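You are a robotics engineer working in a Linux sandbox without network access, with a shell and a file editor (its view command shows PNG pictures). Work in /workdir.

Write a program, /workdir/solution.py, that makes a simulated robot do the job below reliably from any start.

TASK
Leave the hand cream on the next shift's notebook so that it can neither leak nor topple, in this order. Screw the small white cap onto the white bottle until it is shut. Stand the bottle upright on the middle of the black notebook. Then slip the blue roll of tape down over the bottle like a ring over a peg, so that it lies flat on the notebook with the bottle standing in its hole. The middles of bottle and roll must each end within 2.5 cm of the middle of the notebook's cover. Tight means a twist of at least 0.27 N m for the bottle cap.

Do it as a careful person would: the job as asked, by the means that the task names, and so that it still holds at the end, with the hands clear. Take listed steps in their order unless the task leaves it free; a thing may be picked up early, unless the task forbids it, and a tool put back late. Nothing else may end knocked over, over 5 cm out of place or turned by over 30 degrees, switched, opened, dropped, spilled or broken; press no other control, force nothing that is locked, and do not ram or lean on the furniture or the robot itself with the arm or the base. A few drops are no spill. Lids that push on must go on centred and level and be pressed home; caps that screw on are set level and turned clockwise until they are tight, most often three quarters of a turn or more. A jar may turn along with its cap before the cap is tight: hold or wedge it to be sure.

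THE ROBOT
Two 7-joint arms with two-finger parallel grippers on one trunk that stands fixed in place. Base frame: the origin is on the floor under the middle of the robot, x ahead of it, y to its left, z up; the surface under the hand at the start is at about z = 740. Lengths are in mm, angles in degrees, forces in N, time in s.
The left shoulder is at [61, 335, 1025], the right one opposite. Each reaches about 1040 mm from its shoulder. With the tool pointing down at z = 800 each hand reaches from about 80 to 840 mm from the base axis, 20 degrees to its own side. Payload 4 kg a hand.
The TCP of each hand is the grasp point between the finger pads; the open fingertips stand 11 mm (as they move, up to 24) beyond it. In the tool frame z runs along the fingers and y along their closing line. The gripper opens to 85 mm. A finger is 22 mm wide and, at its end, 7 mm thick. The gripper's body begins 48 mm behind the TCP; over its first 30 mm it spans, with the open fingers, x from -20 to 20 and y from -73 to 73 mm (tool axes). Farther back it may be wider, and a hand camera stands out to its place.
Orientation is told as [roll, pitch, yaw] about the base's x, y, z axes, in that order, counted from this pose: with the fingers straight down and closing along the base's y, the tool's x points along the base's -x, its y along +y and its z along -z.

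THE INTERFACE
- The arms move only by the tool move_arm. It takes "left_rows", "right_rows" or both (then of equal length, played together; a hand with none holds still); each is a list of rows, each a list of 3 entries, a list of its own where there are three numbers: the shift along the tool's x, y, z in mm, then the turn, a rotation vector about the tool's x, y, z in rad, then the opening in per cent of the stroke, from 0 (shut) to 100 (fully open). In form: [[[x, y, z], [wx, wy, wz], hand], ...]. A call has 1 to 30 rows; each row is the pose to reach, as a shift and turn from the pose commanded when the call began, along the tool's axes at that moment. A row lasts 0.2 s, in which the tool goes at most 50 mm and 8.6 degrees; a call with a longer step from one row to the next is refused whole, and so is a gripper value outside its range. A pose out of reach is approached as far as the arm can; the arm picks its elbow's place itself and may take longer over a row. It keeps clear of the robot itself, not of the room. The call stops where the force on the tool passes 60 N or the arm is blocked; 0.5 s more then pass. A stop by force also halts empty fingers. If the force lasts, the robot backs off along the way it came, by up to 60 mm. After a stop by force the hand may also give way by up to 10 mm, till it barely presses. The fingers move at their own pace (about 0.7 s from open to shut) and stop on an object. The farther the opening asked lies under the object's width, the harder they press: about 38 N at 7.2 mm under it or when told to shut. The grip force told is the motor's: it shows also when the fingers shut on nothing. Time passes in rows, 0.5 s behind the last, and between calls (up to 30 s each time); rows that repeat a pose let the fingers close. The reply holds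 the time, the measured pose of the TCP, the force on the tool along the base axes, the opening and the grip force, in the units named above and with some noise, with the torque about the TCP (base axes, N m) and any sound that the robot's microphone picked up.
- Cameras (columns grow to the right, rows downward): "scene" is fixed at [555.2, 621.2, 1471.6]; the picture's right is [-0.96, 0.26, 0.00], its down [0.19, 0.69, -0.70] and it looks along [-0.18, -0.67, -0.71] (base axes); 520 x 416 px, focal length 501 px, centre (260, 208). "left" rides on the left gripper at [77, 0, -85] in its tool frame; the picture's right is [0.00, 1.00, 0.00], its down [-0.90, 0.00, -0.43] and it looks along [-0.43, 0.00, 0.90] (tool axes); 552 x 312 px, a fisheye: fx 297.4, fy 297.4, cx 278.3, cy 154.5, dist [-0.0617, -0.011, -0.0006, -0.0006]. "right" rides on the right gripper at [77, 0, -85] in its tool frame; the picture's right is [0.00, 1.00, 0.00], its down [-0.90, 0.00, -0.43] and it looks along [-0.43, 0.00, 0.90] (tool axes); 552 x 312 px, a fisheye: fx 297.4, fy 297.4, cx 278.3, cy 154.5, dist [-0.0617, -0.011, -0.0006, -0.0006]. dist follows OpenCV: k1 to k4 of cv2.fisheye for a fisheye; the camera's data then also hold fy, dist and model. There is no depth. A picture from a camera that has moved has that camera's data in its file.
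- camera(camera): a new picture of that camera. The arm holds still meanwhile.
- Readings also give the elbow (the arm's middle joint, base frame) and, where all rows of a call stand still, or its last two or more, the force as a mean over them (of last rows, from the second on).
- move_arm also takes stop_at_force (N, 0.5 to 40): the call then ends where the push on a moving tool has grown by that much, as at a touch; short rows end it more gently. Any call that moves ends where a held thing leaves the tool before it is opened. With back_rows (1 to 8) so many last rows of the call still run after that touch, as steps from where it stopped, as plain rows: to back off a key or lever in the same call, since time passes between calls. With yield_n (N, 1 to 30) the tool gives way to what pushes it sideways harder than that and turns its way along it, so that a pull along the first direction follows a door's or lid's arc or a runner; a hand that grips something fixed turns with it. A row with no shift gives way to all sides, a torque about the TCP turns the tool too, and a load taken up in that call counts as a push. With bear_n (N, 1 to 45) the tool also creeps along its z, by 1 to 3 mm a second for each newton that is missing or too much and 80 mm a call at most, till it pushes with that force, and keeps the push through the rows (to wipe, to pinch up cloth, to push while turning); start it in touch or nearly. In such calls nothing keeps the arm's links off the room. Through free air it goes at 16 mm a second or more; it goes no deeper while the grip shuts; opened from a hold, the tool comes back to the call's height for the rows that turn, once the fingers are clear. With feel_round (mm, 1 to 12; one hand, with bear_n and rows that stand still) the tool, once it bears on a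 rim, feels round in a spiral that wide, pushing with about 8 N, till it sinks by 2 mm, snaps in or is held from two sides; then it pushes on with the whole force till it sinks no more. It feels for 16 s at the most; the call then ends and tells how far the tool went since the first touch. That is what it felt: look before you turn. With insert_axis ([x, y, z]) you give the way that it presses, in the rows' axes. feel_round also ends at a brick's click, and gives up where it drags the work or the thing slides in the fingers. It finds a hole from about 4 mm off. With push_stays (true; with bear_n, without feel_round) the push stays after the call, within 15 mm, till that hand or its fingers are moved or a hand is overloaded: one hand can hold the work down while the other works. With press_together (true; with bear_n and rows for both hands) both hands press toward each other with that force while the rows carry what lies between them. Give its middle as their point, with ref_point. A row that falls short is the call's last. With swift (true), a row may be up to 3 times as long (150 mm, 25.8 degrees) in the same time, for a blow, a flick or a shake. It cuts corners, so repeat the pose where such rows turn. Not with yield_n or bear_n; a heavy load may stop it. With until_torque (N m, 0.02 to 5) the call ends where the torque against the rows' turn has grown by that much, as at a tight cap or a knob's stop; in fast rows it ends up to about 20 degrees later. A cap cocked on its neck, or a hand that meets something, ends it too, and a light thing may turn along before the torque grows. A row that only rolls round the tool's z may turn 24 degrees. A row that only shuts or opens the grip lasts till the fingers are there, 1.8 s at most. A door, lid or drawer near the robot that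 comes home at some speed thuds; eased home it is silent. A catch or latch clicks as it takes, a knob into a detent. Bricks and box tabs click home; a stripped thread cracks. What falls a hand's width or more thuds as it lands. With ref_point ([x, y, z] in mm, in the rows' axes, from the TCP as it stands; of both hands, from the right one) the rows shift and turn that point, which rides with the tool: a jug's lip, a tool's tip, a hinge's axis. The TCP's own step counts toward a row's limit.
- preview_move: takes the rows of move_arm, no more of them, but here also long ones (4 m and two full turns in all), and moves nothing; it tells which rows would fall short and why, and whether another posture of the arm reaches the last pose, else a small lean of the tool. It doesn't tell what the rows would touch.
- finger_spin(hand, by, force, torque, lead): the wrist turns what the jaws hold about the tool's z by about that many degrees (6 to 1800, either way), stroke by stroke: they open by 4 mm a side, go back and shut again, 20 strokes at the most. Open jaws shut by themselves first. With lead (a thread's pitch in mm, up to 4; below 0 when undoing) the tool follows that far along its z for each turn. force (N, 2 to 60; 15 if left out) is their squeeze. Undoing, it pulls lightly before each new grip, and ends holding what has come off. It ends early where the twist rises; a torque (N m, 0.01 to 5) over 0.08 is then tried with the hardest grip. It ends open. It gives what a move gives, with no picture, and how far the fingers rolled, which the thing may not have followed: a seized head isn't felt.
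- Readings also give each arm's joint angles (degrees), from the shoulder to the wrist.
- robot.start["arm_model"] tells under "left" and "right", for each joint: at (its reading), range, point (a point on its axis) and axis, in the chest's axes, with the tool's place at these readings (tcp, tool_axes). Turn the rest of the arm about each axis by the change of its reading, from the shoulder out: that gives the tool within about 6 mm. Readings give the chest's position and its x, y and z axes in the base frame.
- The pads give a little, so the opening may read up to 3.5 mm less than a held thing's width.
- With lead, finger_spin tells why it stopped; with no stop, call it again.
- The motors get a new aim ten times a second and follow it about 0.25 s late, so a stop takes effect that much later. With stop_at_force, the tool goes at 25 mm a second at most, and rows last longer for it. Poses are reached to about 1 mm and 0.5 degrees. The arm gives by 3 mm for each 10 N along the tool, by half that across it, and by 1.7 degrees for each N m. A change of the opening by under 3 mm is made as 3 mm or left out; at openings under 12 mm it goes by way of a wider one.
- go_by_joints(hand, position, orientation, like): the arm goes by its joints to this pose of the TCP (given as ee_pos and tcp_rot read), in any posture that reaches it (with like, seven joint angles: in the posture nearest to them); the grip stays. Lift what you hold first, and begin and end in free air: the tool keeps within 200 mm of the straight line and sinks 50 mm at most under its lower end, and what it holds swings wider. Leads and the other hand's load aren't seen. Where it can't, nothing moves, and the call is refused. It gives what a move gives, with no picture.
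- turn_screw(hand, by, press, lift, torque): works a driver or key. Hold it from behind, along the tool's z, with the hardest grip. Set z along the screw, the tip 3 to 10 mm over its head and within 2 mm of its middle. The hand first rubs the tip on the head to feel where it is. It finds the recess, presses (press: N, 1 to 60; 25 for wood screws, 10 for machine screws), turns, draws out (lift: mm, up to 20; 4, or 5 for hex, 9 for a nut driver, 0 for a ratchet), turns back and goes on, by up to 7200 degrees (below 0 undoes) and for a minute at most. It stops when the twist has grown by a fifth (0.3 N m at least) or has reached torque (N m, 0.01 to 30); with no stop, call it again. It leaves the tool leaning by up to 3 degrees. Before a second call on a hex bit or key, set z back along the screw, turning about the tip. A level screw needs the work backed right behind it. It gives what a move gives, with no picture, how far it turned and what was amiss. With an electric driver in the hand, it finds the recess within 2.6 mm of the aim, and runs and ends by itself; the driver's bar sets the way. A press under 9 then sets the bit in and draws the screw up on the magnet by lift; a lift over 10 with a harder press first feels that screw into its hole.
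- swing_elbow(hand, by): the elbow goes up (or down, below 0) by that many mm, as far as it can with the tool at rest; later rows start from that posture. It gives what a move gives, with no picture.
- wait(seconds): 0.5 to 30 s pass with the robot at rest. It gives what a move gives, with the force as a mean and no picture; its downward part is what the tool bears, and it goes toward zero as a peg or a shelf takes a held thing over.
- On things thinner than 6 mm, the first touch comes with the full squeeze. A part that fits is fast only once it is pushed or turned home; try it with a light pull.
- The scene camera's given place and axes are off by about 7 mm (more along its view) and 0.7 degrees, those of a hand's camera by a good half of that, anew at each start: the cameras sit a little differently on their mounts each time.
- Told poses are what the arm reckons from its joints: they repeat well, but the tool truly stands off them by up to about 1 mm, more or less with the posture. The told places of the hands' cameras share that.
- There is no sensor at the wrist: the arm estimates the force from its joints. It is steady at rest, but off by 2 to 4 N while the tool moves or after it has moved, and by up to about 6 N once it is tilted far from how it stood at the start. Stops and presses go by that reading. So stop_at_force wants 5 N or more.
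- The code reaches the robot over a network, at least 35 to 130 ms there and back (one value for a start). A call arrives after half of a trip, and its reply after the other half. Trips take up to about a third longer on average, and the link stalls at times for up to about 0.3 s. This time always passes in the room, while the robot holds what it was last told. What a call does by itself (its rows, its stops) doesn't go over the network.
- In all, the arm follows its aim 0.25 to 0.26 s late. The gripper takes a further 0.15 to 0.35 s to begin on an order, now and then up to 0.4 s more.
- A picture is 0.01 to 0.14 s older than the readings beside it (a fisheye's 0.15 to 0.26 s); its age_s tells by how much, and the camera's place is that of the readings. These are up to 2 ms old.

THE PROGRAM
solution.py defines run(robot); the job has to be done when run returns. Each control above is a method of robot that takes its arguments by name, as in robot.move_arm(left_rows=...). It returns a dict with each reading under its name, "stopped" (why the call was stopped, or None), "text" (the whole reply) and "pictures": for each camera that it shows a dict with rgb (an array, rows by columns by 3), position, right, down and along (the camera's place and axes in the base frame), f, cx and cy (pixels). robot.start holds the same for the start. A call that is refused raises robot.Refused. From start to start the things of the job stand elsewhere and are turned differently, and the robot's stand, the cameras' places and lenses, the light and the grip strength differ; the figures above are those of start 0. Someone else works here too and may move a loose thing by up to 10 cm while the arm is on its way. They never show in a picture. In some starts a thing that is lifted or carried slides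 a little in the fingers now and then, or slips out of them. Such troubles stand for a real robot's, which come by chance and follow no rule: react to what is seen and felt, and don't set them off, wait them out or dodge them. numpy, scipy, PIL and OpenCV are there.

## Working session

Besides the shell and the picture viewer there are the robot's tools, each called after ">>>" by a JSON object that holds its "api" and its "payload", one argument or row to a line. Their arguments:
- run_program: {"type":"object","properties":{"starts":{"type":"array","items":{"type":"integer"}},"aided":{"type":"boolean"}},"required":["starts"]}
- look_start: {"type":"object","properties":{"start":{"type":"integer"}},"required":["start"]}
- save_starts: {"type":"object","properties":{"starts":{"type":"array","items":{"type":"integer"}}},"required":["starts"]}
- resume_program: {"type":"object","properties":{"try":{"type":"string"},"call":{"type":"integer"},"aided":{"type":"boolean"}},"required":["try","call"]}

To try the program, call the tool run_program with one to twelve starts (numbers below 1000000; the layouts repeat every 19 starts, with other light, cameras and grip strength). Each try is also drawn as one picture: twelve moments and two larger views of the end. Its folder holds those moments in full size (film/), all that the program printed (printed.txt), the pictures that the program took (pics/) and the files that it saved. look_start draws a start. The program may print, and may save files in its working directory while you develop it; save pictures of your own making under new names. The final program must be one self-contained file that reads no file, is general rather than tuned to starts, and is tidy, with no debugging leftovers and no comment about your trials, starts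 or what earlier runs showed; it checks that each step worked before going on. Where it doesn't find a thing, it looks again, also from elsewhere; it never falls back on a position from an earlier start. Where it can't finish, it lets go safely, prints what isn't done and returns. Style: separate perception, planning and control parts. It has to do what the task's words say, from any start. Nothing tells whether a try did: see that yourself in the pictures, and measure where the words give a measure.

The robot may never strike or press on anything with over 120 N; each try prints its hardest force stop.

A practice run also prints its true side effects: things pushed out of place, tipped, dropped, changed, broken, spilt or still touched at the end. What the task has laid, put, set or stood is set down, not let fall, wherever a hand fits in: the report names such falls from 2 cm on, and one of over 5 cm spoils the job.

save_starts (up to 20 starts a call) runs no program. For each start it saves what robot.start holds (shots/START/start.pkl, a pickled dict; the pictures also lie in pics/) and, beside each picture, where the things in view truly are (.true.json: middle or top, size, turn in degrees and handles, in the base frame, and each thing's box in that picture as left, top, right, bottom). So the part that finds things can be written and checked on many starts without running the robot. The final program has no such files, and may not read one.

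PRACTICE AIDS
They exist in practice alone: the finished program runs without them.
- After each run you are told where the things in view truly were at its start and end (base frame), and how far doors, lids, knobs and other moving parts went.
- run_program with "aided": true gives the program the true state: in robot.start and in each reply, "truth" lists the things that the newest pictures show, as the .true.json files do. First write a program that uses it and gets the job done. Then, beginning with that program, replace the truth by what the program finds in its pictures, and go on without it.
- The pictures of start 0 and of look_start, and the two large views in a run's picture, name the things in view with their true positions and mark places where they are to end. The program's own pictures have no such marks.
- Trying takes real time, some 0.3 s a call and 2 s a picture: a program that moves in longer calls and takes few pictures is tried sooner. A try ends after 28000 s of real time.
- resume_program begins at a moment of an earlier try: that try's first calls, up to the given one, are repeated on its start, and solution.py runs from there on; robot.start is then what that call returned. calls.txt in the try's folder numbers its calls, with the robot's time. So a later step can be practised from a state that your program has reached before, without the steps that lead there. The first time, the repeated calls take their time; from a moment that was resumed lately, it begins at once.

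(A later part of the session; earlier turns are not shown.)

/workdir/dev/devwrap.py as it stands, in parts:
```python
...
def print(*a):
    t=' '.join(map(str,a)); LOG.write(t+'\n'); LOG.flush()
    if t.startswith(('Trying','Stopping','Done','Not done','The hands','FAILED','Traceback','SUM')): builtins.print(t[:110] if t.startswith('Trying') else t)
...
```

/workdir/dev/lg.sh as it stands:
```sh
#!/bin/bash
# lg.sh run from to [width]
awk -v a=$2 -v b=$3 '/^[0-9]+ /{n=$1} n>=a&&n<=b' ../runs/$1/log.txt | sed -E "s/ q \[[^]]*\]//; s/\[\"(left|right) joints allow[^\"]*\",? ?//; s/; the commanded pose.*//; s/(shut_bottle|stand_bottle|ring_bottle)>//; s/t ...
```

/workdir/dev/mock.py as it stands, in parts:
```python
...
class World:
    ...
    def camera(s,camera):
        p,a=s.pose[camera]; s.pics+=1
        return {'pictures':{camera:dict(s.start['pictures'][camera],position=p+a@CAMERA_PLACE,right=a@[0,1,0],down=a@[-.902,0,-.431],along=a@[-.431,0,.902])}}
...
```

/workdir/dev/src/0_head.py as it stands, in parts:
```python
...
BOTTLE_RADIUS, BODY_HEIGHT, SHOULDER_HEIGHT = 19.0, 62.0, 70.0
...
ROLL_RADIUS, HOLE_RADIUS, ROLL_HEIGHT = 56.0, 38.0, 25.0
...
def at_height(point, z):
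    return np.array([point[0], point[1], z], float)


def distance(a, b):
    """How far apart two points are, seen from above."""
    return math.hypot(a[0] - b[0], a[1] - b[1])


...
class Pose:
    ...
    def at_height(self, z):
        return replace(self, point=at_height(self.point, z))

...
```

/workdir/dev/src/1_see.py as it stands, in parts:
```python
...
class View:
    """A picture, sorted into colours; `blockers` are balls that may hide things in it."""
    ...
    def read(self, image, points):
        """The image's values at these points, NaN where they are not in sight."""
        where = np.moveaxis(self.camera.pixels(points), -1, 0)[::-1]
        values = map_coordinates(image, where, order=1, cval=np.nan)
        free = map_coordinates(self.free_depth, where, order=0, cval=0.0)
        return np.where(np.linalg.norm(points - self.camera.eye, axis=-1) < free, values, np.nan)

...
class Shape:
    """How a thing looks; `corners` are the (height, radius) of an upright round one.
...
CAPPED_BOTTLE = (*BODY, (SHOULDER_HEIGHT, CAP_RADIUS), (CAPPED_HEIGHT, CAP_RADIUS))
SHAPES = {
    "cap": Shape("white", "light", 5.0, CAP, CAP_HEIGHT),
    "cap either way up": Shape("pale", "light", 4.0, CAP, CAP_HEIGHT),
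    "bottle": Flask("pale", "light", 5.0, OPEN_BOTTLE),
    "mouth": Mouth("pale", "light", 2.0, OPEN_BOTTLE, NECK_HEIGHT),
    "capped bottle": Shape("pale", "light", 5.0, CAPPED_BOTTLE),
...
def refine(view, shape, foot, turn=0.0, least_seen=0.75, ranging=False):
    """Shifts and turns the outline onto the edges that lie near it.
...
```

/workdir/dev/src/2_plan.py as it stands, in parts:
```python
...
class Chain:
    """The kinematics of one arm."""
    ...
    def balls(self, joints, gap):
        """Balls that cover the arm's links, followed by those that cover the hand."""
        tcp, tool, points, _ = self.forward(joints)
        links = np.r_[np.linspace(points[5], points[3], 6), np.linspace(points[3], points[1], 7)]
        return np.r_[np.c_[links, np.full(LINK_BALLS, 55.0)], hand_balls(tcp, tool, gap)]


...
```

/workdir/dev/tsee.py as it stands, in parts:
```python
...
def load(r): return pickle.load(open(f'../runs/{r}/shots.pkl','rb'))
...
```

>>> {"api": "run_program", "payload": {
  "starts": [56,76,77,78,79,80,81,82,83,84,85,86],
  "aided": true
}}

```text
start 56: the program ran to its end; ended at 589 s after 389 calls; force stops 0; side effects: none; picture: runs/016_start56/film.png
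truly, at the start (base frame, mm): hand cream bottle middle [210.0, 80.0, 781.0], turned 63.0 degrees; notebook middle [428.0, 49.0, 746.0], turned 71.0 degrees; masking tape middle [573.0, -358.0, 752.0], turned 51.0 degrees; bottle cap middle [510.0, 220.0, 747.0], turned 90.0 degrees
truly, at the end (base frame, mm): hand cream bottle middle [428.0, 49.0, 794.0], turned 19.0 degrees; notebook middle [428.0, 49.0, 746.0], turned 71.0 degrees; masking tape middle [437.0, 48.0, 765.0], turned 95.0 degrees; bottle cap middle [428.0, 49.0, 833.0], turned -120.0 degrees
Trying again: the cap has slid in the fingers.
Trying again: the cap has slid in the fingers.
Trying again: the cap has slid in the fingers.
Trying again: the bottle has slid in the fingers.
Done: the cap is tight, the bottle stands 1 mm and the roll lies 8 mm from the notebook's middle.
SUM calls 389 pics 102 time 589.2 wall 770.0 mount [ 2.7 -0.9  3.   0.   0.1  0.5] [-2.7 -1.1 -4.8  0.   0.   0. ]

start 76: the program ran to its end; ended at 263 s after 192 calls; force stops 0; side effects: none; picture: runs/016_start76/film.png
truly, at the start (base frame, mm): hand cream bottle middle [334.0, 25.0, 781.0], turned 133.0 degrees; notebook middle [646.0, -131.0, 746.0], turned 56.0 degrees; masking tape middle [345.0, -479.0, 752.0], turned -162.0 degrees; bottle cap middle [510.0, 270.0, 747.0], turned 90.0 degrees
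truly, at the end (base frame, mm): hand cream bottle middle [649.0, -128.0, 794.0], turned 93.0 degrees; notebook middle [646.0, -131.0, 746.0], turned 56.0 degrees; masking tape middle [656.0, -135.0, 765.0], turned -130.0 degrees; bottle cap middle [649.0, -128.0, 833.0], turned -148.0 degrees
Done: the cap is tight, the bottle stands 3 mm and the roll lies 13 mm from the notebook's middle.
SUM calls 192 pics 59 time 262.8 wall 778.0 mount [-1.9 -0.3  3.4  0.  -0.1 -0.2] [ 2.5 -4.9  3.1  0.   0.   0. ]

start 77: the program ran to its end; ended at 298 s after 231 calls; force stops 0; side effects: none; picture: runs/016_start77/film.png
truly, at the start (base frame, mm): hand cream bottle middle [309.0, 143.0, 781.0], turned -124.0 degrees; notebook middle [684.0, -209.0, 746.0], turned -131.0 degrees; masking tape middle [363.0, -224.0, 752.0], turned 162.0 degrees; bottle cap middle [560.0, 220.0, 747.0], turned 90.0 degrees
truly, at the end (base frame, mm): hand cream bottle middle [689.0, -210.0, 794.0], turned 176.0 degrees; notebook middle [684.0, -209.0, 746.0], turned -131.0 degrees; masking tape middle [698.0, -220.0, 765.0], turned 150.0 degrees; bottle cap middle [689.0, -210.0, 832.0], turned -175.0 degrees
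Trying again: the left hand has no view of [ 684. -209.  760.].
Done: the cap is tight, the bottle stands 6 mm and the roll lies 17 mm from the notebook's middle.
SUM calls 231 pics 73 time 298.3 wall 830.0 mount [-2.5  1.7  9.3 -0.  -0.1 -0. ] [ 4.5 -6.2 -4.6  0.   0.   0. ]

start 78: the program ran to its end; ended at 270 s after 188 calls; force stops 0; side effects: none; picture: runs/016_start78/film.png
truly, at the start (base frame, mm): hand cream bottle middle [362.0, 358.0, 781.0], turned 48.0 degrees; notebook middle [645.0, 110.0, 746.0], turned 71.0 degrees; masking tape middle [403.0, -449.0, 752.0], turned -95.0 degrees; bottle cap middle [510.0, 320.0, 747.0], turned 90.0 degrees
truly, at the end (base frame, mm): hand cream bottle middle [645.0, 111.0, 794.0], turned 23.0 degrees; notebook middle [645.0, 110.0, 746.0], turned 71.0 degrees; masking tape middle [651.0, 105.0, 765.0], turned -82.0 degrees; bottle cap middle [645.0, 111.0, 832.0], turned -170.0 degrees
Done: the cap is tight, the bottle stands 1 mm and the roll lies 7 mm from the notebook's middle.
SUM calls 188 pics 53 time 269.9 wall 774.0 mount [ 2.7  1.2  5.1 -0.   0.1  0.2] [3.2 0.2 0.7 0.  0.  0. ]

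start 79: the program ran to its end; ended at 575 s after 351 calls; force stops 0; side effects: none; picture: runs/016_start79/film.png
truly, at the start (base frame, mm): hand cream bottle middle [462.0, 147.0, 781.0], turned -89.0 degrees; notebook middle [576.0, -96.0, 746.0], turned -122.0 degrees; masking tape middle [452.0, -526.0, 752.0], turned 156.0 degrees; bottle cap middle [510.0, 220.0, 747.0], turned 90.0 degrees
truly, at the end (base frame, mm): hand cream bottle middle [576.0, -97.0, 794.0], turned -97.0 degrees; notebook middle [576.0, -96.0, 746.0], turned -122.0 degrees; masking tape middle [583.0, -104.0, 765.0], turned -156.0 degrees; bottle cap middle [576.0, -97.0, 832.0], turned -149.0 degrees
Trying again: the cap has slid in the fingers.
Trying again: the cap has slid in the fingers.
Trying again: the cap has slid in the fingers.
Trying again: the cap has slid in the fingers.
Done: the cap is tight, the bottle stands 0 mm and the roll lies 10 mm from the notebook's middle.
SUM calls 351 pics 91 time 574.7 wall 774.0 mount [ 0.7  3.5  0.1 -0.1  0.   0. ] [-0.8  1.4 -0.2  0.   0.   0. ]

start 80: the program ran to its end; ended at 255 s after 160 calls; force stops 0; side effects: none; picture: runs/016_start80/film.png
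truly, at the start (base frame, mm): hand cream bottle middle [501.0, 98.0, 781.0], turned 55.0 degrees; notebook middle [682.0, 80.0, 746.0], turned 9.0 degrees; masking tape middle [522.0, -245.0, 752.0], turned 25.0 degrees; bottle cap middle [510.0, 270.0, 747.0], turned 90.0 degrees
truly, at the end (base frame, mm): hand cream bottle middle [681.0, 78.0, 794.0], turned 15.0 degrees; notebook middle [682.0, 80.0, 746.0], turned 9.0 degrees; masking tape middle [673.0, 73.0, 765.0], turned 22.0 degrees; bottle cap middle [681.0, 78.0, 833.0], turned -173.0 degrees
Done: the cap is tight, the bottle stands 3 mm and the roll lies 13 mm from the notebook's middle.
SUM calls 160 pics 40 time 254.7 wall 774.0 mount [-1.7 -0.6 -2.4  0.  -0.   0.1] [0.7 2.1 6.4 0.  0.  0. ]

start 81: the program ran to its end; ended at 263 s after 195 calls; force stops 0; side effects: none; picture: runs/016_start81/film.png
truly, at the start (base frame, mm): hand cream bottle middle [594.0, 236.0, 781.0], turned -138.0 degrees; notebook middle [456.0, -220.0, 746.0], turned 8.0 degrees; masking tape middle [282.0, -300.0, 752.0], turned -6.0 degrees; bottle cap middle [510.0, 270.0, 747.0], turned 90.0 degrees
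truly, at the end (base frame, mm): hand cream bottle middle [458.0, -217.0, 794.0], turned -118.0 degrees; notebook middle [456.0, -220.0, 746.0], turned 8.0 degrees; masking tape middle [466.0, -226.0, 765.0], turned -2.0 degrees; bottle cap middle [458.0, -217.0, 833.0], turned 163.0 degrees
Done: the cap is tight, the bottle stands 1 mm and the roll lies 12 mm from the notebook's middle.
SUM calls 195 pics 61 time 262.4 wall 770.0 mount [-2.2  1.3  4.3 -0.  -0.   0.4] [-0.6  2.7 -1.1  0.   0.   0. ]

start 82: the program ran to its end; ended at 254 s after 166 calls; force stops 0; side effects: none; picture: runs/016_start82/film.png
truly, at the start (base frame, mm): hand cream bottle middle [475.0, -14.0, 781.0], turned -89.0 degrees; notebook middle [693.0, -170.0, 746.0], turned 99.0 degrees; masking tape middle [632.0, -363.0, 752.0], turned 58.0 degrees; bottle cap middle [560.0, 220.0, 747.0], turned 90.0 degrees
truly, at the end (base frame, mm): hand cream bottle middle [692.0, -169.0, 794.0], turned -120.0 degrees; notebook middle [693.0, -170.0, 746.0], turned 99.0 degrees; masking tape middle [680.0, -170.0, 765.0], turned 57.0 degrees; bottle cap middle [692.0, -169.0, 833.0], turned -163.0 degrees
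Done: the cap is tight, the bottle stands 1 mm and the roll lies 13 mm from the notebook's middle.
SUM calls 166 pics 47 time 253.5 wall 822.0 mount [ 4.2  0.1  0.5  0.   0.1 -0.5] [ 3.4  0.6 -5.3  0.   0.   0. ]

start 83: the program ran to its end; ended at 262 s after 189 calls; force stops 0; side effects: none; picture: runs/016_start83/film.png
truly, at the start (base frame, mm): hand cream bottle middle [722.0, 257.0, 781.0], turned 110.0 degrees; notebook middle [541.0, -43.0, 746.0], turned -133.0 degrees; masking tape middle [701.0, -358.0, 752.0], turned 128.0 degrees; bottle cap middle [560.0, 320.0, 747.0], turned 90.0 degrees
truly, at the end (base frame, mm): hand cream bottle middle [539.0, -44.0, 794.0], turned 153.0 degrees; notebook middle [541.0, -43.0, 746.0], turned -133.0 degrees; masking tape middle [531.0, -52.0, 765.0], turned 170.0 degrees; bottle cap middle [539.0, -44.0, 832.0], turned -145.0 degrees
Done: the cap is tight, the bottle stands 2 mm and the roll lies 12 mm from the notebook's middle.
SUM calls 189 pics 56 time 262.0 wall 818.0 mount [ 4.2  1.9  3.4 -0.   0.1 -0.9] [  0.2  -0.1 -11.4   0.    0.    0. ]

start 84: the program ran to its end; ended at 283 s after 176 calls; force stops 0; side effects: none; picture: runs/016_start84/film.png
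truly, at the start (base frame, mm): hand cream bottle middle [474.0, -51.0, 781.0], turned -3.0 degrees; notebook middle [677.0, 98.0, 746.0], turned 146.0 degrees; masking tape middle [245.0, -209.0, 752.0], turned -164.0 degrees; bottle cap middle [510.0, 270.0, 747.0], turned 90.0 degrees
truly, at the end (base frame, mm): hand cream bottle middle [679.0, 101.0, 794.0], turned -34.0 degrees; notebook middle [677.0, 98.0, 746.0], turned 146.0 degrees; masking tape middle [675.0, 93.0, 765.0], turned 76.0 degrees; bottle cap middle [679.0, 101.0, 833.0], turned -158.0 degrees
Done: the cap is tight, the bottle stands 3 mm and the roll lies 6 mm from the notebook's middle.
SUM calls 176 pics 46 time 282.9 wall 766.0 mount [ 0.5 -4.1  5.2  0.1  0.   0.1] [ 1.   1.8 -4.9  0.   0.   0. ]

start 85: the program ran to its end; ended at 471 s after 312 calls; force stops 0; side effects: none; picture: runs/016_start85/film.png
truly, at the start (base frame, mm): hand cream bottle middle [459.0, 190.0, 781.0], turned 99.0 degrees; notebook middle [483.0, -123.0, 746.0], turned 132.0 degrees; masking tape middle [643.0, -383.0, 752.0], turned -43.0 degrees; bottle cap middle [510.0, 270.0, 747.0], turned 90.0 degrees
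truly, at the end (base frame, mm): hand cream bottle middle [484.0, -123.0, 794.0], turned 106.0 degrees; notebook middle [483.0, -123.0, 746.0], turned 132.0 degrees; masking tape middle [491.0, -124.0, 765.0], turned -19.0 degrees; bottle cap middle [484.0, -123.0, 832.0], turned -135.0 degrees
Trying again: the left hand was stopped in row 5 (left hand): the held thing left the tool; the commanded pose
Trying again: the cap has slid in the fingers.
Trying again: the bottle has slid in the fingers.
Trying again: the roll has slid in the fingers.
Done: the cap is tight, the bottle stands 1 mm and the roll lies 8 mm from the notebook's middle.
SUM calls 312 pics 83 time 471.0 wall 762.0 mount [ 4.2  5.6  4.1 -0.1  0.1 -0.4] [-0.5  0.5 -4.6  0.   0.   0. ]

start 86: the program ran to its end; ended at 419 s after 300 calls; force stops 0; side effects: none; picture: runs/016_start86/film.png
truly, at the start (base frame, mm): hand cream bottle middle [288.0, 132.0, 781.0], turned -25.0 degrees; notebook middle [628.0, -217.0, 746.0], turned 27.0 degrees; masking tape middle [333.0, -299.0, 752.0], turned -131.0 degrees; bottle cap middle [510.0, 220.0, 747.0], turned 90.0 degrees
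truly, at the end (base frame, mm): hand cream bottle middle [629.0, -213.0, 794.0], turned -112.0 degrees; notebook middle [628.0, -217.0, 746.0], turned 27.0 degrees; masking tape middle [636.0, -221.0, 765.0], turned -160.0 degrees; bottle cap middle [629.0, -213.0, 833.0], turned -170.0 degrees
Trying again: the left hand was stopped in row 6 (left hand): the held thing left the tool; the commanded pose
Trying again: the bottle has slid in the fingers.
Trying again: the roll has moved.
Done: the cap is tight, the bottle stands 1 mm and the roll lies 11 mm from the notebook's middle.
SUM calls 300 pics 91 time 418.7 wall 778.0 mount [ 2.3 -0.  -2.2  0.   0.1 -0. ] [-2.5 -0.1  2.2  0.   0.   0. ]
```

```bash
cd /workdir/dev; grep -n "Trying" ../runs/016_start77/log.txt; awk '/^[0-9]+ /{n=$1} /Trying/{print n}' ../runs/016_start77/log.txt; ./lg.sh 016_start77 100 231 150 | grep -vE '^track|carry mo|check_hold$' | head -90
```

```text
437:Trying again: the left hand has no view of [ 684. -209.  760.].
231
100 screw_cap>regrip_cap mo l 165.9 [351,200,840.6] [0.2,0,-125] F [1.5,-1,1.4] gap 38.4  
101 screw_cap>regrip_cap mo l 169.2 [351.9,200.5,840.5] [0,-0.2,-65.2] F [-2.5,0.8,-0.4] gap 38.4  
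102 screw_cap>regrip_cap mo l 170.4 [351.6,200.3,840.6] [0,-0.2,-65.2] F [-2.3,0.6,-0.1] gap 29.1  
103 screw_cap mo l 172.2 [350.9,200,840.3] [-0.1,-0.2,-79.8] F [-1.3,0.4,0.3] gap 29.1  
twist 195.0 -0.02
104 screw_cap mo l 174.0 [351,199.9,840.1] [0.1,0,-94.8] F [-2.3,-0.4,1.1] gap 29.1  
twist 210.0 -0.17
105 screw_cap mo l 175.8 [350.7,200.1,840] [0,-0.1,-110.1] F [-3.1,0,0.6] gap 29.1  
twist 225.0 -0.16
106 screw_cap mo l 177.6 [350.4,199.9,839.8] [0,-0.1,-125] F [-3.5,0.5,1] gap 29.1  
twist 240.0 -0.19
      T bottle [350,202,782] tilt 0 yaw -134.0
      T cap [350,202,820] tilt 0 yaw -95.0
107 screw_cap>regrip_cap mo l 178.5 [351.8,200.6,839.7] [0,-0.1,-125.1] F [0.6,0.1,0.5] gap 38.4  
108 screw_cap>regrip_cap mo l 181.9 [351.5,200.4,840] [0.3,-0.1,-65.2] F [-0.7,-0.1,-0.8] gap 38.4  
109 screw_cap>regrip_cap mo l 183.1 [351.4,200.3,840.1] [0.2,-0.1,-65.2] F [-1.3,-0.2,-0.6] gap 29.1  
110 screw_cap mo l 184.8 [351.3,200.3,839.9] [0.2,-0.1,-79.4] F [-1.7,-2.5,-0.3] gap 29.1  
twist 255.0 0.27
111 screw_cap mo l 185.8 [351.3,200.6,839.9] [0.2,-0.1,-84.2] F [-1.7,-0.2,0.3] gap 29.1  
twist 260.0 0.36
112 screw_cap mo l 186.7 [351.3,200.9,839.8] [0.2,-0.1,-89.1] F [-2,-0.7,0.1] gap 29.1  
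twist 265.0 0.41
113 screw_cap mo l 187.7 [351.4,200.5,839.8] [0.3,-0.2,-94] F [-1.3,-1.1,0.3] gap 29.1  
twist 270.0 0.43
114 screw_cap mo l 188.7 [351.4,200.8,839.8] [0.2,-0.2,-99] F [-1.2,-0.4,0.7] gap 29.1  
twist 275.0 0.71
115 screw_cap>release mo l 190.0 [351.4,200.9,839.8] [0.2,-0.2,-100] F [-1.2,-0.5,0.9] gap 54.1  
116 screw_cap>release mo l 191.8 [351.1,200.4,900.8] [0,0,-100] F [0.6,1.1,-1.2] gap 54.1  
117 screw_cap>release mo l 193.2 [351.1,200.4,900.8] [0,0,-100] F [0.6,1.1,-1.3] gap 85.1  
118 PIC 24 right lift>load_seen>view
      T bottle [351,202,810] tilt 0 yaw -134.0
      T cap [351,202,848] tilt 0 yaw -126.0
119 lift mo r 195.1 [351.8,193.3,819.3] [0.3,67.7,-79.9] F [-0.7,-2.6,-3] gap 37.6  
120 PIC 25 right lift>check_hold>load_seen>view
      T bottle [360,190,810] tilt 1 yaw -135.0
      T cap [360,191,848] tilt 1 yaw -127.0
122 PIC 26 right carry>check_hold>load_seen>view
      T bottle [370,179,810] tilt 0 yaw -136.0
      T cap [370,179,848] tilt 0 yaw -128.0
124 PIC 27 right carry>check_hold>load_seen>view
      T bottle [379,168,809] tilt 1 yaw -138.0
      T cap [379,168,847] tilt 1 yaw -130.0
126 PIC 28 right carry>check_hold>load_seen>view
      T bottle [389,156,809] tilt 1 yaw -139.0
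      T cap [389,156,847] tilt 1 yaw -131.0
128 PIC 29 right carry>check_hold>load_seen>view
      T bottle [398,144,810] tilt 1 yaw -141.0
      T cap [398,145,848] tilt 1 yaw -133.0
130 PIC 30 right carry>check_hold>load_seen>view
      T bottle [408,133,809] tilt 1 yaw -142.0
      T cap [408,133,847] tilt 1 yaw -134.0
132 PIC 31 right carry>check_hold>load_seen>view
      T bottle [418,121,809] tilt 1 yaw -143.0
      T cap [418,122,847] tilt 1 yaw -135.0
134 PIC 32 right carry>check_hold>load_seen>view
      T bottle [426,110,810] tilt 1 yaw -145.0
      T cap [426,110,848] tilt 1 yaw -137.0
136 PIC 33 right carry>check_hold>load_seen>view
      T bottle [436,98,810] tilt 1 yaw -146.0
      T cap [436,99,848] tilt 1 yaw -138.0
138 PIC 34 right carry>check_hold>load_seen>view
      T bottle [446,87,810] tilt 0 yaw -148.0
      T cap [446,87,848] tilt 0 yaw -139.0
140 PIC 35 right carry>check_hold>load_seen>view
      T bottle [455,75,810] tilt 0 yaw -149.0
      T cap [455,75,848] tilt 0 yaw -141.0
142 PIC 36 right carry>check_hold>load_seen>view
      T bottle [465,63,810] tilt 0 yaw -150.0
      T cap [465,64,848] tilt 0 yaw -142.0
144 PIC 37 right carry>check_hold>load_seen>view
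      T bottle [474,52,810] tilt 0 yaw -152.0
      T cap [474,52,848] tilt 0 yaw -143.0
146 PIC 38 right carry>check_hold>load_seen>view
      T bottle [484,40,810] tilt 1 yaw -153.0
      T cap [484,40,848] tilt 1 yaw -145.0
148 PIC 39 right carry>check_hold>load_seen>view
      T bottle [493,29,810] tilt 1 yaw -154.0
      T cap [493,29,848] tilt 1 yaw -146.0
150 PIC 40 right carry>check_hold>load_seen>view
      T bottle [503,17,810] tilt 1 yaw -156.0
      T cap [503,18,848] tilt 1 yaw -148.0
152 PIC 41 right carry>check_hold>load_seen>view
      T bottle [513,5,810] tilt 0 yaw -157.0
      T cap [513,5,848] tilt 0 yaw -149.0
154 PIC 42 right carry>check_hold>load_seen>view
      T bottle [522,-7,809] tilt 0 yaw -159.0
      T cap [522,-7,847] tilt 0 yaw -151.0
156 PIC 43 right carry>check_hold>load_seen>view
      T bottle [532,-18,810] tilt 0 yaw -160.0
      T cap [532,-18,848] tilt 0 yaw -152.0
```

View /workdir/runs/016_start77/film.png

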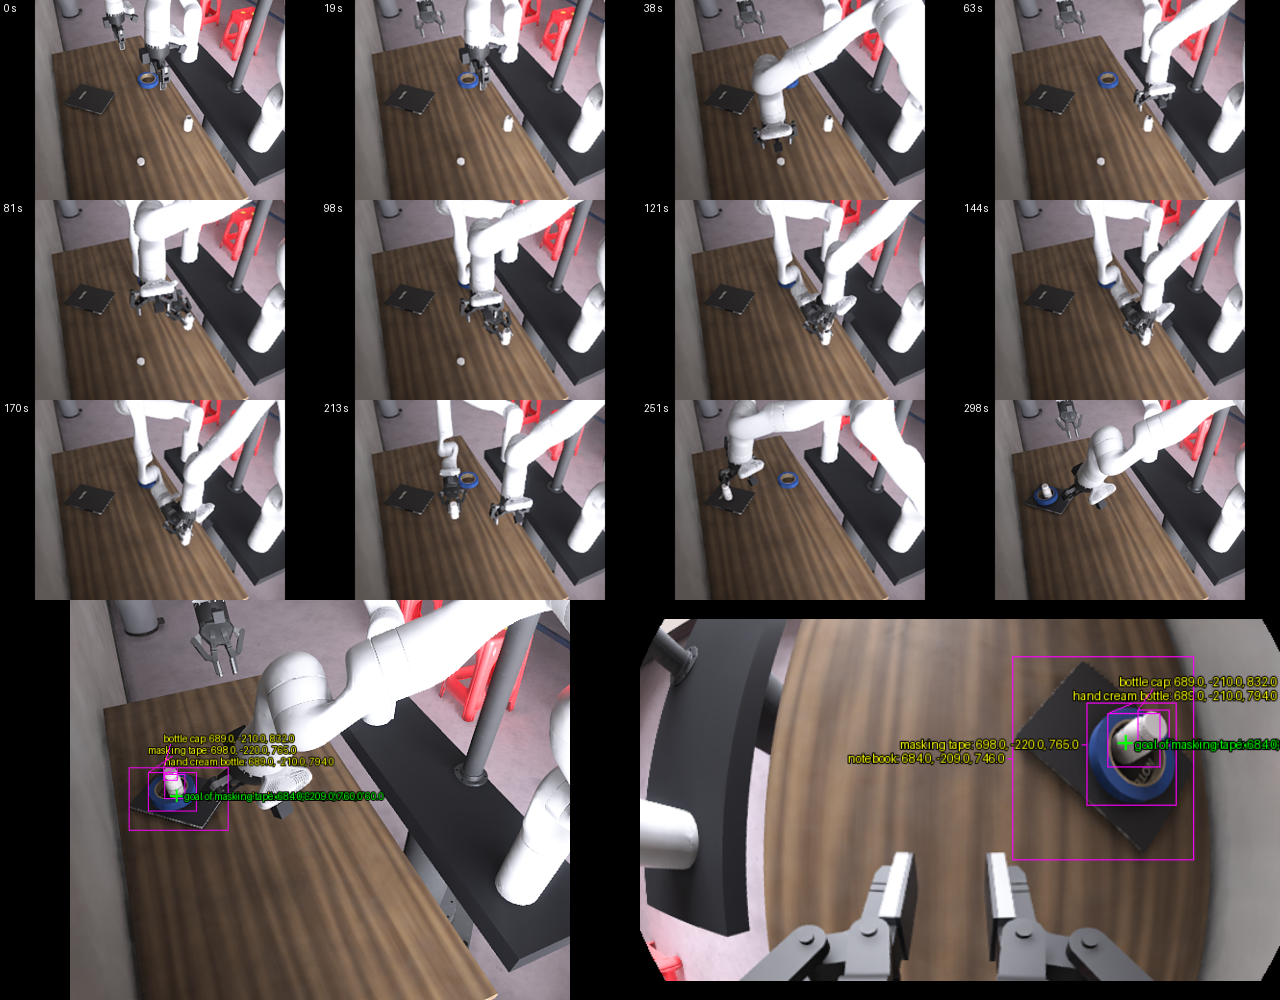

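```bash
cd /workdir/dev; ./lg.sh 016_start77 188 231 170 | grep -vE '^track|T cap' | head -80; tail -4 ../runs/016_start77/log.txt | cut -c1-200
```

```text
188 PIC 59 right carry>check_hold>load_seen>view
      T bottle [684,-204,810] tilt 1 yaw 178.0
189 carry mo r 232.8 [677.5,-210.4,820] [0.1,67.7,-128.6] F [-0.7,-2.5,-3.5] gap 37.6  
190 PIC 60 right carry>check_hold>load_seen>view
      T bottle [693,-216,811] tilt 0 yaw 176.0
191 carry mo r 233.9 [686.9,-222.5,820.6] [0.1,68,-129.9] F [-0.3,-3.8,-3.5] gap 37.6  
192 PIC 61 right carry>check_hold>load_seen>view
195 PIC 62 left inspect>look>view
    note notebook [ 688.2 -210.9  740. ] err [ 4.2 -1.9]
      T bottle [689,-210,811] tilt 0 yaw 176.0
196 carry mo r 239.9 [682.6,-216.6,820.8] [0,67.9,-130] F [-1.2,-2.9,-3.4] gap 37.6  
197 PIC 63 right carry>check_hold>load_seen>view
      T bottle [689,-210,805] tilt 0 yaw 176.0
198 set_down mo r 241.0 [682.7,-216.8,815] [0,68,-130] F [-0.5,-3.5,-3.1] gap 37.6  
      T bottle [689,-210,795] tilt 0 yaw 176.0
199 set_down mo r 243.4 [682.9,-216.7,804.1] [0.2,68,-129.8] F [0,-2.9,-1] gap 37.6 stopped in row 10 (right hand): the force on the tool changed by as much as was asked
    note bottle [ 688.2 -210.9  753. ] err [-0.8 -0.9]
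200 release mo r 244.8 [682.6,-217.6,803.9] [0.2,68,-129.8] F [0.2,-2.8,-2.1] gap 62.4  
201 release mo r 247.8 [633.3,-276.7,835.2] [0.4,68,-129.8] F [0.2,-3.1,-1.9] gap 62.4  
202 release mo r 249.5 [632.1,-275.8,900.2] [0.4,67.9,-129.8] F [-0.2,-2.7,-2] gap 62.4  
207 PIC 64 left inspect>look>view
    note notebook [ 685.5 -209.5  740. ] err [ 1.5 -0.5]
    note bottle [ 690.4 -211.4  753. ] err [ 1.4 -1.4]
209 fetch_roll mo r 260.5 [404.6,-238.9,888] [-0.2,44.9,-90] F [-0.9,-2.7,-1.5] gap 45.1  
210 PIC 65 right fetch_roll>measure>look>view
    note roll [ 363.5 -225.1  740. ] err [ 0.5 -1.1]
211 fetch_roll mo r 262.9 [408.3,-282.8,817.1] [-0.2,44.9,-90] F [-2.4,-2.6,-1.5] gap 45.1  
212 PIC 66 right fetch_roll>measure>look>view
    note roll [ 362.5 -224.   740. ] err [-0.5 -0. ]
213 fetch_roll mo r 264.2 [407.5,-267.1,802.5] [-0.2,44.9,-90] F [-1.6,-3.6,-2.1] gap 45.1  
214 fetch_roll>reach_for mo r 267.4 [407.7,-231.7,767.6] [-0.2,44.9,-90] F [-1,-4.1,-1.3] gap 45.1  
      T roll [364,-226,753] tilt 0 yaw 165.0
215 fetch_roll>reach_for>grip mo r 269.3 [407.5,-231.5,767.8] [-0.1,44.9,-89.9] F [-1.5,-3.1,-1] gap 20.3  
216 PIC 67 right lift>load_seen>view
      T roll [364,-226,892] tilt 0 yaw 165.0
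217 lift mo r 272.9 [407.9,-231.8,907.4] [-0.1,44.9,-89.9] F [-1.2,-2.6,-3.1] gap 20.3  
218 PIC 68 right lift>check_hold>load_seen>view
      T roll [698,-220,892] tilt 0 yaw 150.0
219 carry mo r 278.0 [738.9,-236.9,907.1] [-0.1,44.9,-105] F [-1.8,-2.2,-2.9] gap 20.3  
220 PIC 69 right carry>check_hold>load_seen>view
221 PIC 70 right view
lid 1.0 1.0
      T roll [697,-220,775] tilt 0 yaw 150.0
222 set_down mo r 284.0 [738.3,-237,790.1] [-0.1,44.9,-105] F [-1.8,-2.1,-3.6] gap 20.3  
      T roll [698,-221,766] tilt 0 yaw 150.0
223 set_down mo r 286.4 [739.3,-237.1,780.6] [-0.1,44.9,-104.9] F [-1.4,-2,-1.7] gap 20.3 stopped in row 9 (right hand): the force on the tool changed by as much as was a
    note roll [ 690.4 -211.4  753. ] err [-7.6  9.6]
224 release mo r 287.6 [738.3,-236.7,780.7] [0,44.9,-104.9] F [0,-3.2,-3.1] gap 27.2  
225 release mo r 290.3 [724.5,-289.4,834.9] [0,44.9,-104.9] F [0.3,-1.9,-1.8] gap 27.2  
226 release mo r 292.1 [724.4,-288.8,900.3] [0,44.9,-104.9] F [-0.5,-2,-3] gap 27.2  
229 PIC 71 left inspect>look>view
    note notebook [ 684.5 -208.9  740. ] err [0.5 0.1]
    note roll [ 698.1 -219.2  753. ] err [0.1 0.8]
231 PIC 72 left inspect>look>view
Trying again: the left hand has no view of [ 684. -209.  760.].
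Done: the cap is tight,the bottle stands 6 mm and the roll lies 17 mm from the notebook's middle.
SUM calls 231 pics 73 time 298.3 wall 830.0 mount [-2.5  1.7  9.3 -0.  -0.1 -0. ] [ 4.5 -6.2 -4.6  0.   0.   0. ]
231 PIC 72 left ring_bottle>inspect>look>view
Trying again: the left hand has no view of [ 684. -209.  760.].
Done: the cap is tight, the bottle stands 6 mm and the roll lies 17 mm from the notebook's middle.
SUM calls 231 pics 73 time 298.3 wall 830.0 mount [-2.5  1.7  9.3 -0.  -0.1 -0. ] [ 4.5 -6.2 -4.6  0.   0.   0. ]
```

```bash
cd /workdir/dev; cat sheet.py; export OMP_NUM_THREADS=1; python sheet.py 016_start77 71 73; for r in ../runs/016_* ../runs/012_*; do echo -n "$(basename $r):$(grep -c 'PIC.*ring_bottle>inspect' $r/log.txt) "; done
```

```text
import sys,pickle,numpy as np,cv2
from PIL import Image
def sheet(items,out='/tmp/h.png',cols=3,size=(552,312)):
    W=np.zeros((size[1]*((len(items)+cols-1)//cols),size[0]*cols,3),np.uint8)
    for i,(im,t) in enumerate(items):
        im=cv2.resize(np.ascontiguousarray(im),size) if im.shape[:2]!=size[::-1] else np.ascontiguousarray(im).copy()
        cv2.putText(im,t,(4,14),0,0.5,(255,0,0),1)
        W[size[1]*(i//cols):size[1]*(i//cols+1),size[0]*(i%cols):size[0]*(i%cols+1)]=im
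    Image.fromarray(W).save(out)
if __name__=='__main__':
    S=pickle.load(open(f'../runs/{sys.argv[1]}/shots.pkl','rb')); a,b=int(sys.argv[2]),int(sys.argv[3])
    sheet([(s['pic']['rgb'],f"{i} {s['tag']}") for i,s in list(enumerate(S))[a:b]],sys.argv[4] if len(sys.argv)>4 else '/tmp/h.png')
016_start56:1 016_start76:1 016_start77:2 016_start78:1 016_start79:1 016_start80:1 016_start81:1 016_start82:1 016_start83:1 016_start84:1 016_start85:1 016_start86:1 012_start41:1 012_start42:1 012_start44:1 012_start46:1 012_start47:1 012_start48:1 012_start49:1 012_start50:1 012_start51:2 012_start53:1 012_start54:1 012_start56:0 
```

View /tmp/h.png

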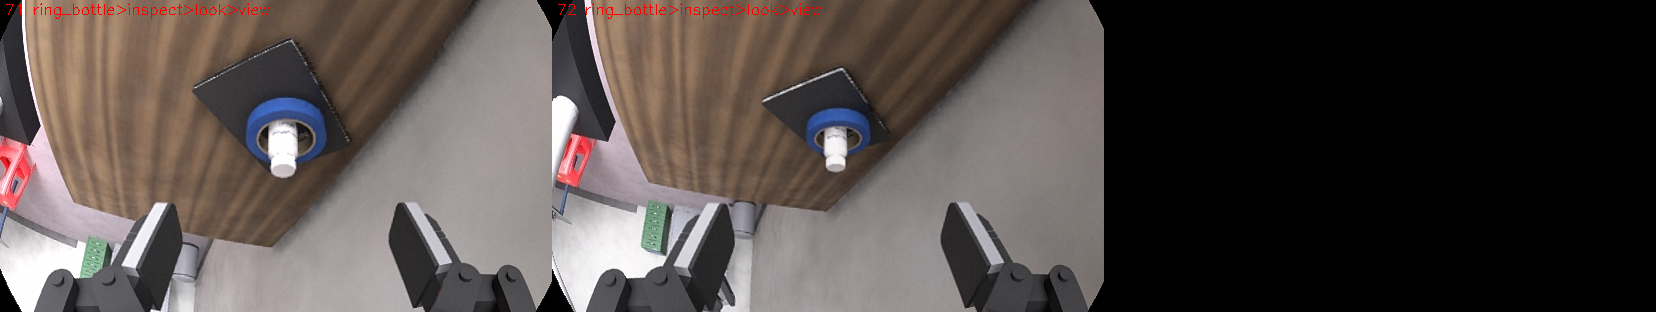

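```bash
cd /workdir/dev; export OMP_NUM_THREADS=1; cat tsee.py | head -40; cat treg.py | head -40
```

```text
import pickle,json,glob,time,sys
DEBUG=False
exec(open('src/0_head.py').read()+open('src/1_see.py').read()+open('src/2_plan.py').read())
np.set_printoptions(precision=1,suppress=True,linewidth=200)
runs=['006_start17','007_start1','007_start6','007_start7','007_start11','007_start18']
st=pickle.load(open('../shots/0/start.pkl','rb'))
CH={h:Chain(st['arm_model'][h],np.array(st['chest position'])) for h in('left','right')}
def blockers(r): return np.concatenate([CH[h].balls(np.array(r[h+'_joint angles']),r[h+'_finger_gap']) for h in CH])
def mkview(s,mount=np.zeros(6)): return View(s['pic'],mount,blockers(s['read']))
def load(r): return pickle.load(open(f'../runs/{r}/shots.pkl','rb'))
def true_scene(T):
    return Scene(835,{n:at_height(t['centre'],t['foot_top_z'][0]) for n,t in T.items()},T['notebook']['yaw'],T['cap']['centre'][2]>800)
if __name__=='__main__':
  R={}
  for r in runs:
    S=load(r); cal=[s for s in S if s['tag']=='calib']; vs=[mkview(s) for s in cal]
    m=fit_mount(vs,[find(v,'cap',Scene()).foot for v in vs])
    for s in S:
        v=mkview(s,m if s['hand']=='left' else np.zeros(6)); T=s['truth']; sc=true_scene(T); tag=s['tag']
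        def rec(k,x): R.setdefault(k,[]).append(x)
        for n in ('cap','bottle','notebook','roll'):
            if n=='cap' and sc.cap_on or s['hand']=='right' and n!='roll' or tag in('cap_over','roll_over','roll_low'): continue
            f=find(v,n,sc)
            if f:
                e=distance(f.foot,T[n]['centre']); rec('find '+n,e); rec('supp '+n,f.support); rec('score '+n,f.score)
                if e>9 and tag not in('carry_l','roll_over_l'): print(r,tag,n,round(e),round(f.score,2))
        if tag in('bottle_pre','bottle_near','bottle_held','roll_over_l'): rec('stay bottle '+tag,refine(v,shape_of('bottle',sc),sc.places['bottle'],0,.4).score)
        if tag in('carry_l','roll_over_l'): rec('stay book '+tag,refine(v,SHAPES['notebook'],sc.places['notebook'],sc.book_turn,.4).score)
        for t,n,k,reach in(('mouth','mouth','bottle',6),('cap_held','cap','cap',6),('cap_over','cap','cap',6),('capped_top','cap','cap',6),('roll_held','roll','roll',14),('roll_over','roll','roll',14)):
            if tag==t:
                DEBUG=True; print(r[4:],t,end=' '); track(v,n,sc.places[k],reach); DEBUG=False
  for k,x in R.items(): print(k,len(x),np.round(np.percentile(x,[0,50,90,100]),2).tolist() if len(x)>12 else np.round(x,2).tolist())
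# regression: old (dir argv[1]) against new perception on all saved shots
import pickle,glob,sys,os,warnings,numpy as np
from multiprocessing import Pool
warnings.simplefilter('ignore')
def mod(d):
    g={'DEBUG':False,'__name__':'__main__'}; exec(''.join(open(f'{d}/{f}').read() for f in('0_head.py','1_see.py','2_plan.py')),g); return g
O,N=mod(sys.argv[1]),mod('src')
st=pickle.load(open('../shots/0/start.pkl','rb'))
CH={h:N['Chain'](st['arm_model'][h],np.array(st['chest position'])) for h in('left','right')}
def one(r):
    out=[]
    for i,s in enumerate(pickle.load(open(f'../runs/{r}/shots.pkl','rb'))[:75]):
        if 'scene' not in s or len(s['truth'])<4 or 'look' not in s['tag']: continue
        b=np.concatenate([CH[h].balls(np.array(s['read'][h+'_joint angles']),s['read'][h+'_finger_gap']) for h in CH]); res=[]
        for M in(O,N):
            v=M['View'](s['pic'],s['mount'],b); z=dict(s['scene']); z.setdefault('turns',{'notebook':z.get('book_turn')}); z.setdefault('book_turn',z['turns'].get('notebook')); z['cap_handled']=False; z['maybe_fallen']=set(); sc=M['Scene'](**{k:x for k,x in z.items() if k in M['Scene'].__dataclass_fields__}); d={}
            for n in(('notebook','bottle','cap','roll') if s['hand']=='left' else('roll',)):
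                if n=='cap' and sc.cap_on: continue
                f=M['find'](v,n,sc); d[n]=f and (np.hypot(*(f.foot[:2]-s['truth'][n]['centre'][:2])),f.score,f.support)
            res.append(d)
        out+=[(r,i,n,s['hand'],res[0][n],res[1][n],s['tag']) for n in res[0]]
    return out
if __name__=='__main__':
    runs=[r for r in sorted(os.listdir('../runs')) if r>=(sys.argv[2] if len(sys.argv)>2 else '009') and os.path.exists(f'../runs/{r}/shots.pkl')]
    A=sum(Pool(2).map(one,runs,1),[]); pickle.dump(A,open('/tmp/reg.pkl','wb'))
    for n in('notebook','bottle','cap','roll'):
        for k,l in((4,'old'),(5,'new')):
            x=np.array([a[k] for a in A if a[2]==n and a[k]]); print(n,l,len(x),'err',np.percentile(x[:,0],[50,90,100]).round(1),'score',np.percentile(x[:,1],[5,25,50]).round(2))
    for a in [a for a in A if (a[4] and not a[5]) or (a[5] and a[5][0]>12 and not (a[4] and a[4][0]>12))][:15]: print(*a[:4],a[4] and np.round(a[4],2),a[5] and np.round(a[5],2),a[6][-40:])
```

```bash
cd /workdir/dev; export OMP_NUM_THREADS=1; cat > tend.py <<'EOF'
import pickle,os,sys,warnings,numpy as np
warnings.simplefilter('ignore')
DEBUG=False
exec(''.join(open(f'src/{f}').read() for f in('0_head.py','1_see.py','2_plan.py')))
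np.set_printoptions(precision=1,suppress=True,linewidth=200)
st=pickle.load(open('../shots/0/start.pkl','rb'))
CH={h:Chain(st['arm_model'][h],np.array(st['chest position'])) for h in('left','right')}
for r in sorted(os.listdir('../runs')):
    if r<'011' or not os.path.exists(f'../runs/{r}/shots.pkl'): continue
    for i,s in enumerate(pickle.load(open(f'../runs/{r}/shots.pkl','rb'))):
        if 'ring_bottle>inspect' not in s['tag']: continue
        b=np.concatenate([CH[h].balls(np.array(s['read'][h+'_joint angles']),s['read'][h+'_finger_gap']) for h in CH])
        v=View(s['pic'],s['mount'],b); T=s['truth']['bottle']; foot=at_height(T['centre'],753.)
        lean=np.degrees(np.arctan2(distance(v.camera.eye,foot),v.camera.eye[2]-753))
        out=[]
        for sh in (SHAPES['capped bottle'],Shape('pale','light',5.0,((ROLL_HEIGHT+4,BOTTLE_RADIUS),*CAPPED_BOTTLE[1:]),ROLL_HEIGHT+5),SHAPES['lid']):
            f=refine(v,sh,foot+[2,2,0]); out.append(f'{distance(f.foot,foot):4.1f} {f.score:.2f} {f.support:.2f}')
        print(r,i,round(lean),' | '.join(out))
EOF
python tend.py
```

```text
011_start22 59 20  2.2 0.95 0.88 |  2.2 0.75 0.95 |  2.6 0.58 0.54
011_start28 51 19  1.0 0.94 0.91 |  1.1 0.76 0.97 |  1.3 0.57 0.56
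011_start40 51 21  2.3 0.98 0.87 |  2.5 0.80 0.97 |  2.7 0.59 0.56
011_start43 69 19  0.8 0.94 0.83 |  1.4 0.77 0.96 |  1.6 0.57 0.52
012_start41 44 19  0.5 0.94 0.93 |  0.7 0.75 0.97 |  1.0 0.57 0.54
012_start42 48 19  1.2 0.78 0.91 |  0.9 0.78 0.98 |  0.8 0.55 0.52
012_start44 54 35  1.2 0.81 0.79 |  1.6 0.73 0.92 |  1.9 0.68 0.49
012_start46 42 19  0.5 0.73 0.88 |  1.0 0.82 0.95 |  1.4 0.51 0.52
012_start47 75 20  2.2 0.94 0.94 |  2.2 0.72 0.98 |  2.4 0.59 0.55
012_start48 73 34  1.3 0.88 0.56 |  1.1 0.69 0.90 |  0.9 0.64 0.47
012_start49 62 20  1.2 0.93 0.91 |  0.8 0.72 0.95 |  0.7 0.57 0.48
012_start50 50 20  2.3 0.92 0.88 |  2.8 0.79 0.94 |  2.6 0.59 0.59
012_start51 38 34  4.1 0.56 0.60 |  4.4 0.84 0.92 |  4.7 0.69 0.56
012_start51 39 29  5.0 0.68 0.59 |  5.2 0.79 0.84 |  5.9 0.59 0.45
012_start53 53 19  1.6 0.75 0.87 |  1.7 0.74 0.94 |  1.8 0.51 0.51
012_start54 59 19  0.7 0.92 0.91 |  0.9 0.74 0.95 |  0.8 0.55 0.52
014_start62 97 19  1.0 0.94 0.87 |  1.4 0.79 0.97 |  1.6 0.55 0.54
016_start56 101 20  2.4 0.92 0.91 |  2.4 0.69 0.93 |  2.7 0.57 0.52
016_start76 58 35  1.6 0.89 0.53 |  1.7 0.71 0.92 |  2.2 0.65 0.49
016_start77 71 44  0.6 0.57 0.47 |  0.6 0.71 0.88 |  0.5 0.66 0.43
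016_start77 72 54  5.6 0.47 0.35 |  5.6 0.68 0.70 |  3.4 0.46 0.23
016_start78 52 20  1.3 0.98 0.87 |  1.8 0.90 0.97 |  1.9 0.57 0.53
016_start79 90 19  1.2 0.89 0.85 |  0.4 0.82 0.96 |  0.4 0.55 0.55
016_start80 39 20  1.8 0.92 0.93 |  2.0 0.72 0.95 |  2.2 0.57 0.55
016_start81 60 33  2.4 0.83 0.56 |  2.1 0.73 0.91 |  1.8 0.66 0.52
016_start82 46 35  2.8 0.62 0.66 |  3.1 0.76 0.92 |  3.7 0.68 0.50
016_start83 55 19  1.5 0.71 0.85 |  1.2 0.76 0.94 |  1.1 0.52 0.51
016_start84 45 20  0.9 0.93 0.90 |  1.2 0.81 0.95 |  1.5 0.57 0.52
016_start85 82 19  2.2 0.95 0.89 |  2.4 0.75 0.94 |  2.5 0.55 0.51
016_start86 90 34  1.2 0.89 0.55 |  1.0 0.71 0.89 |  0.4 0.65 0.45
```

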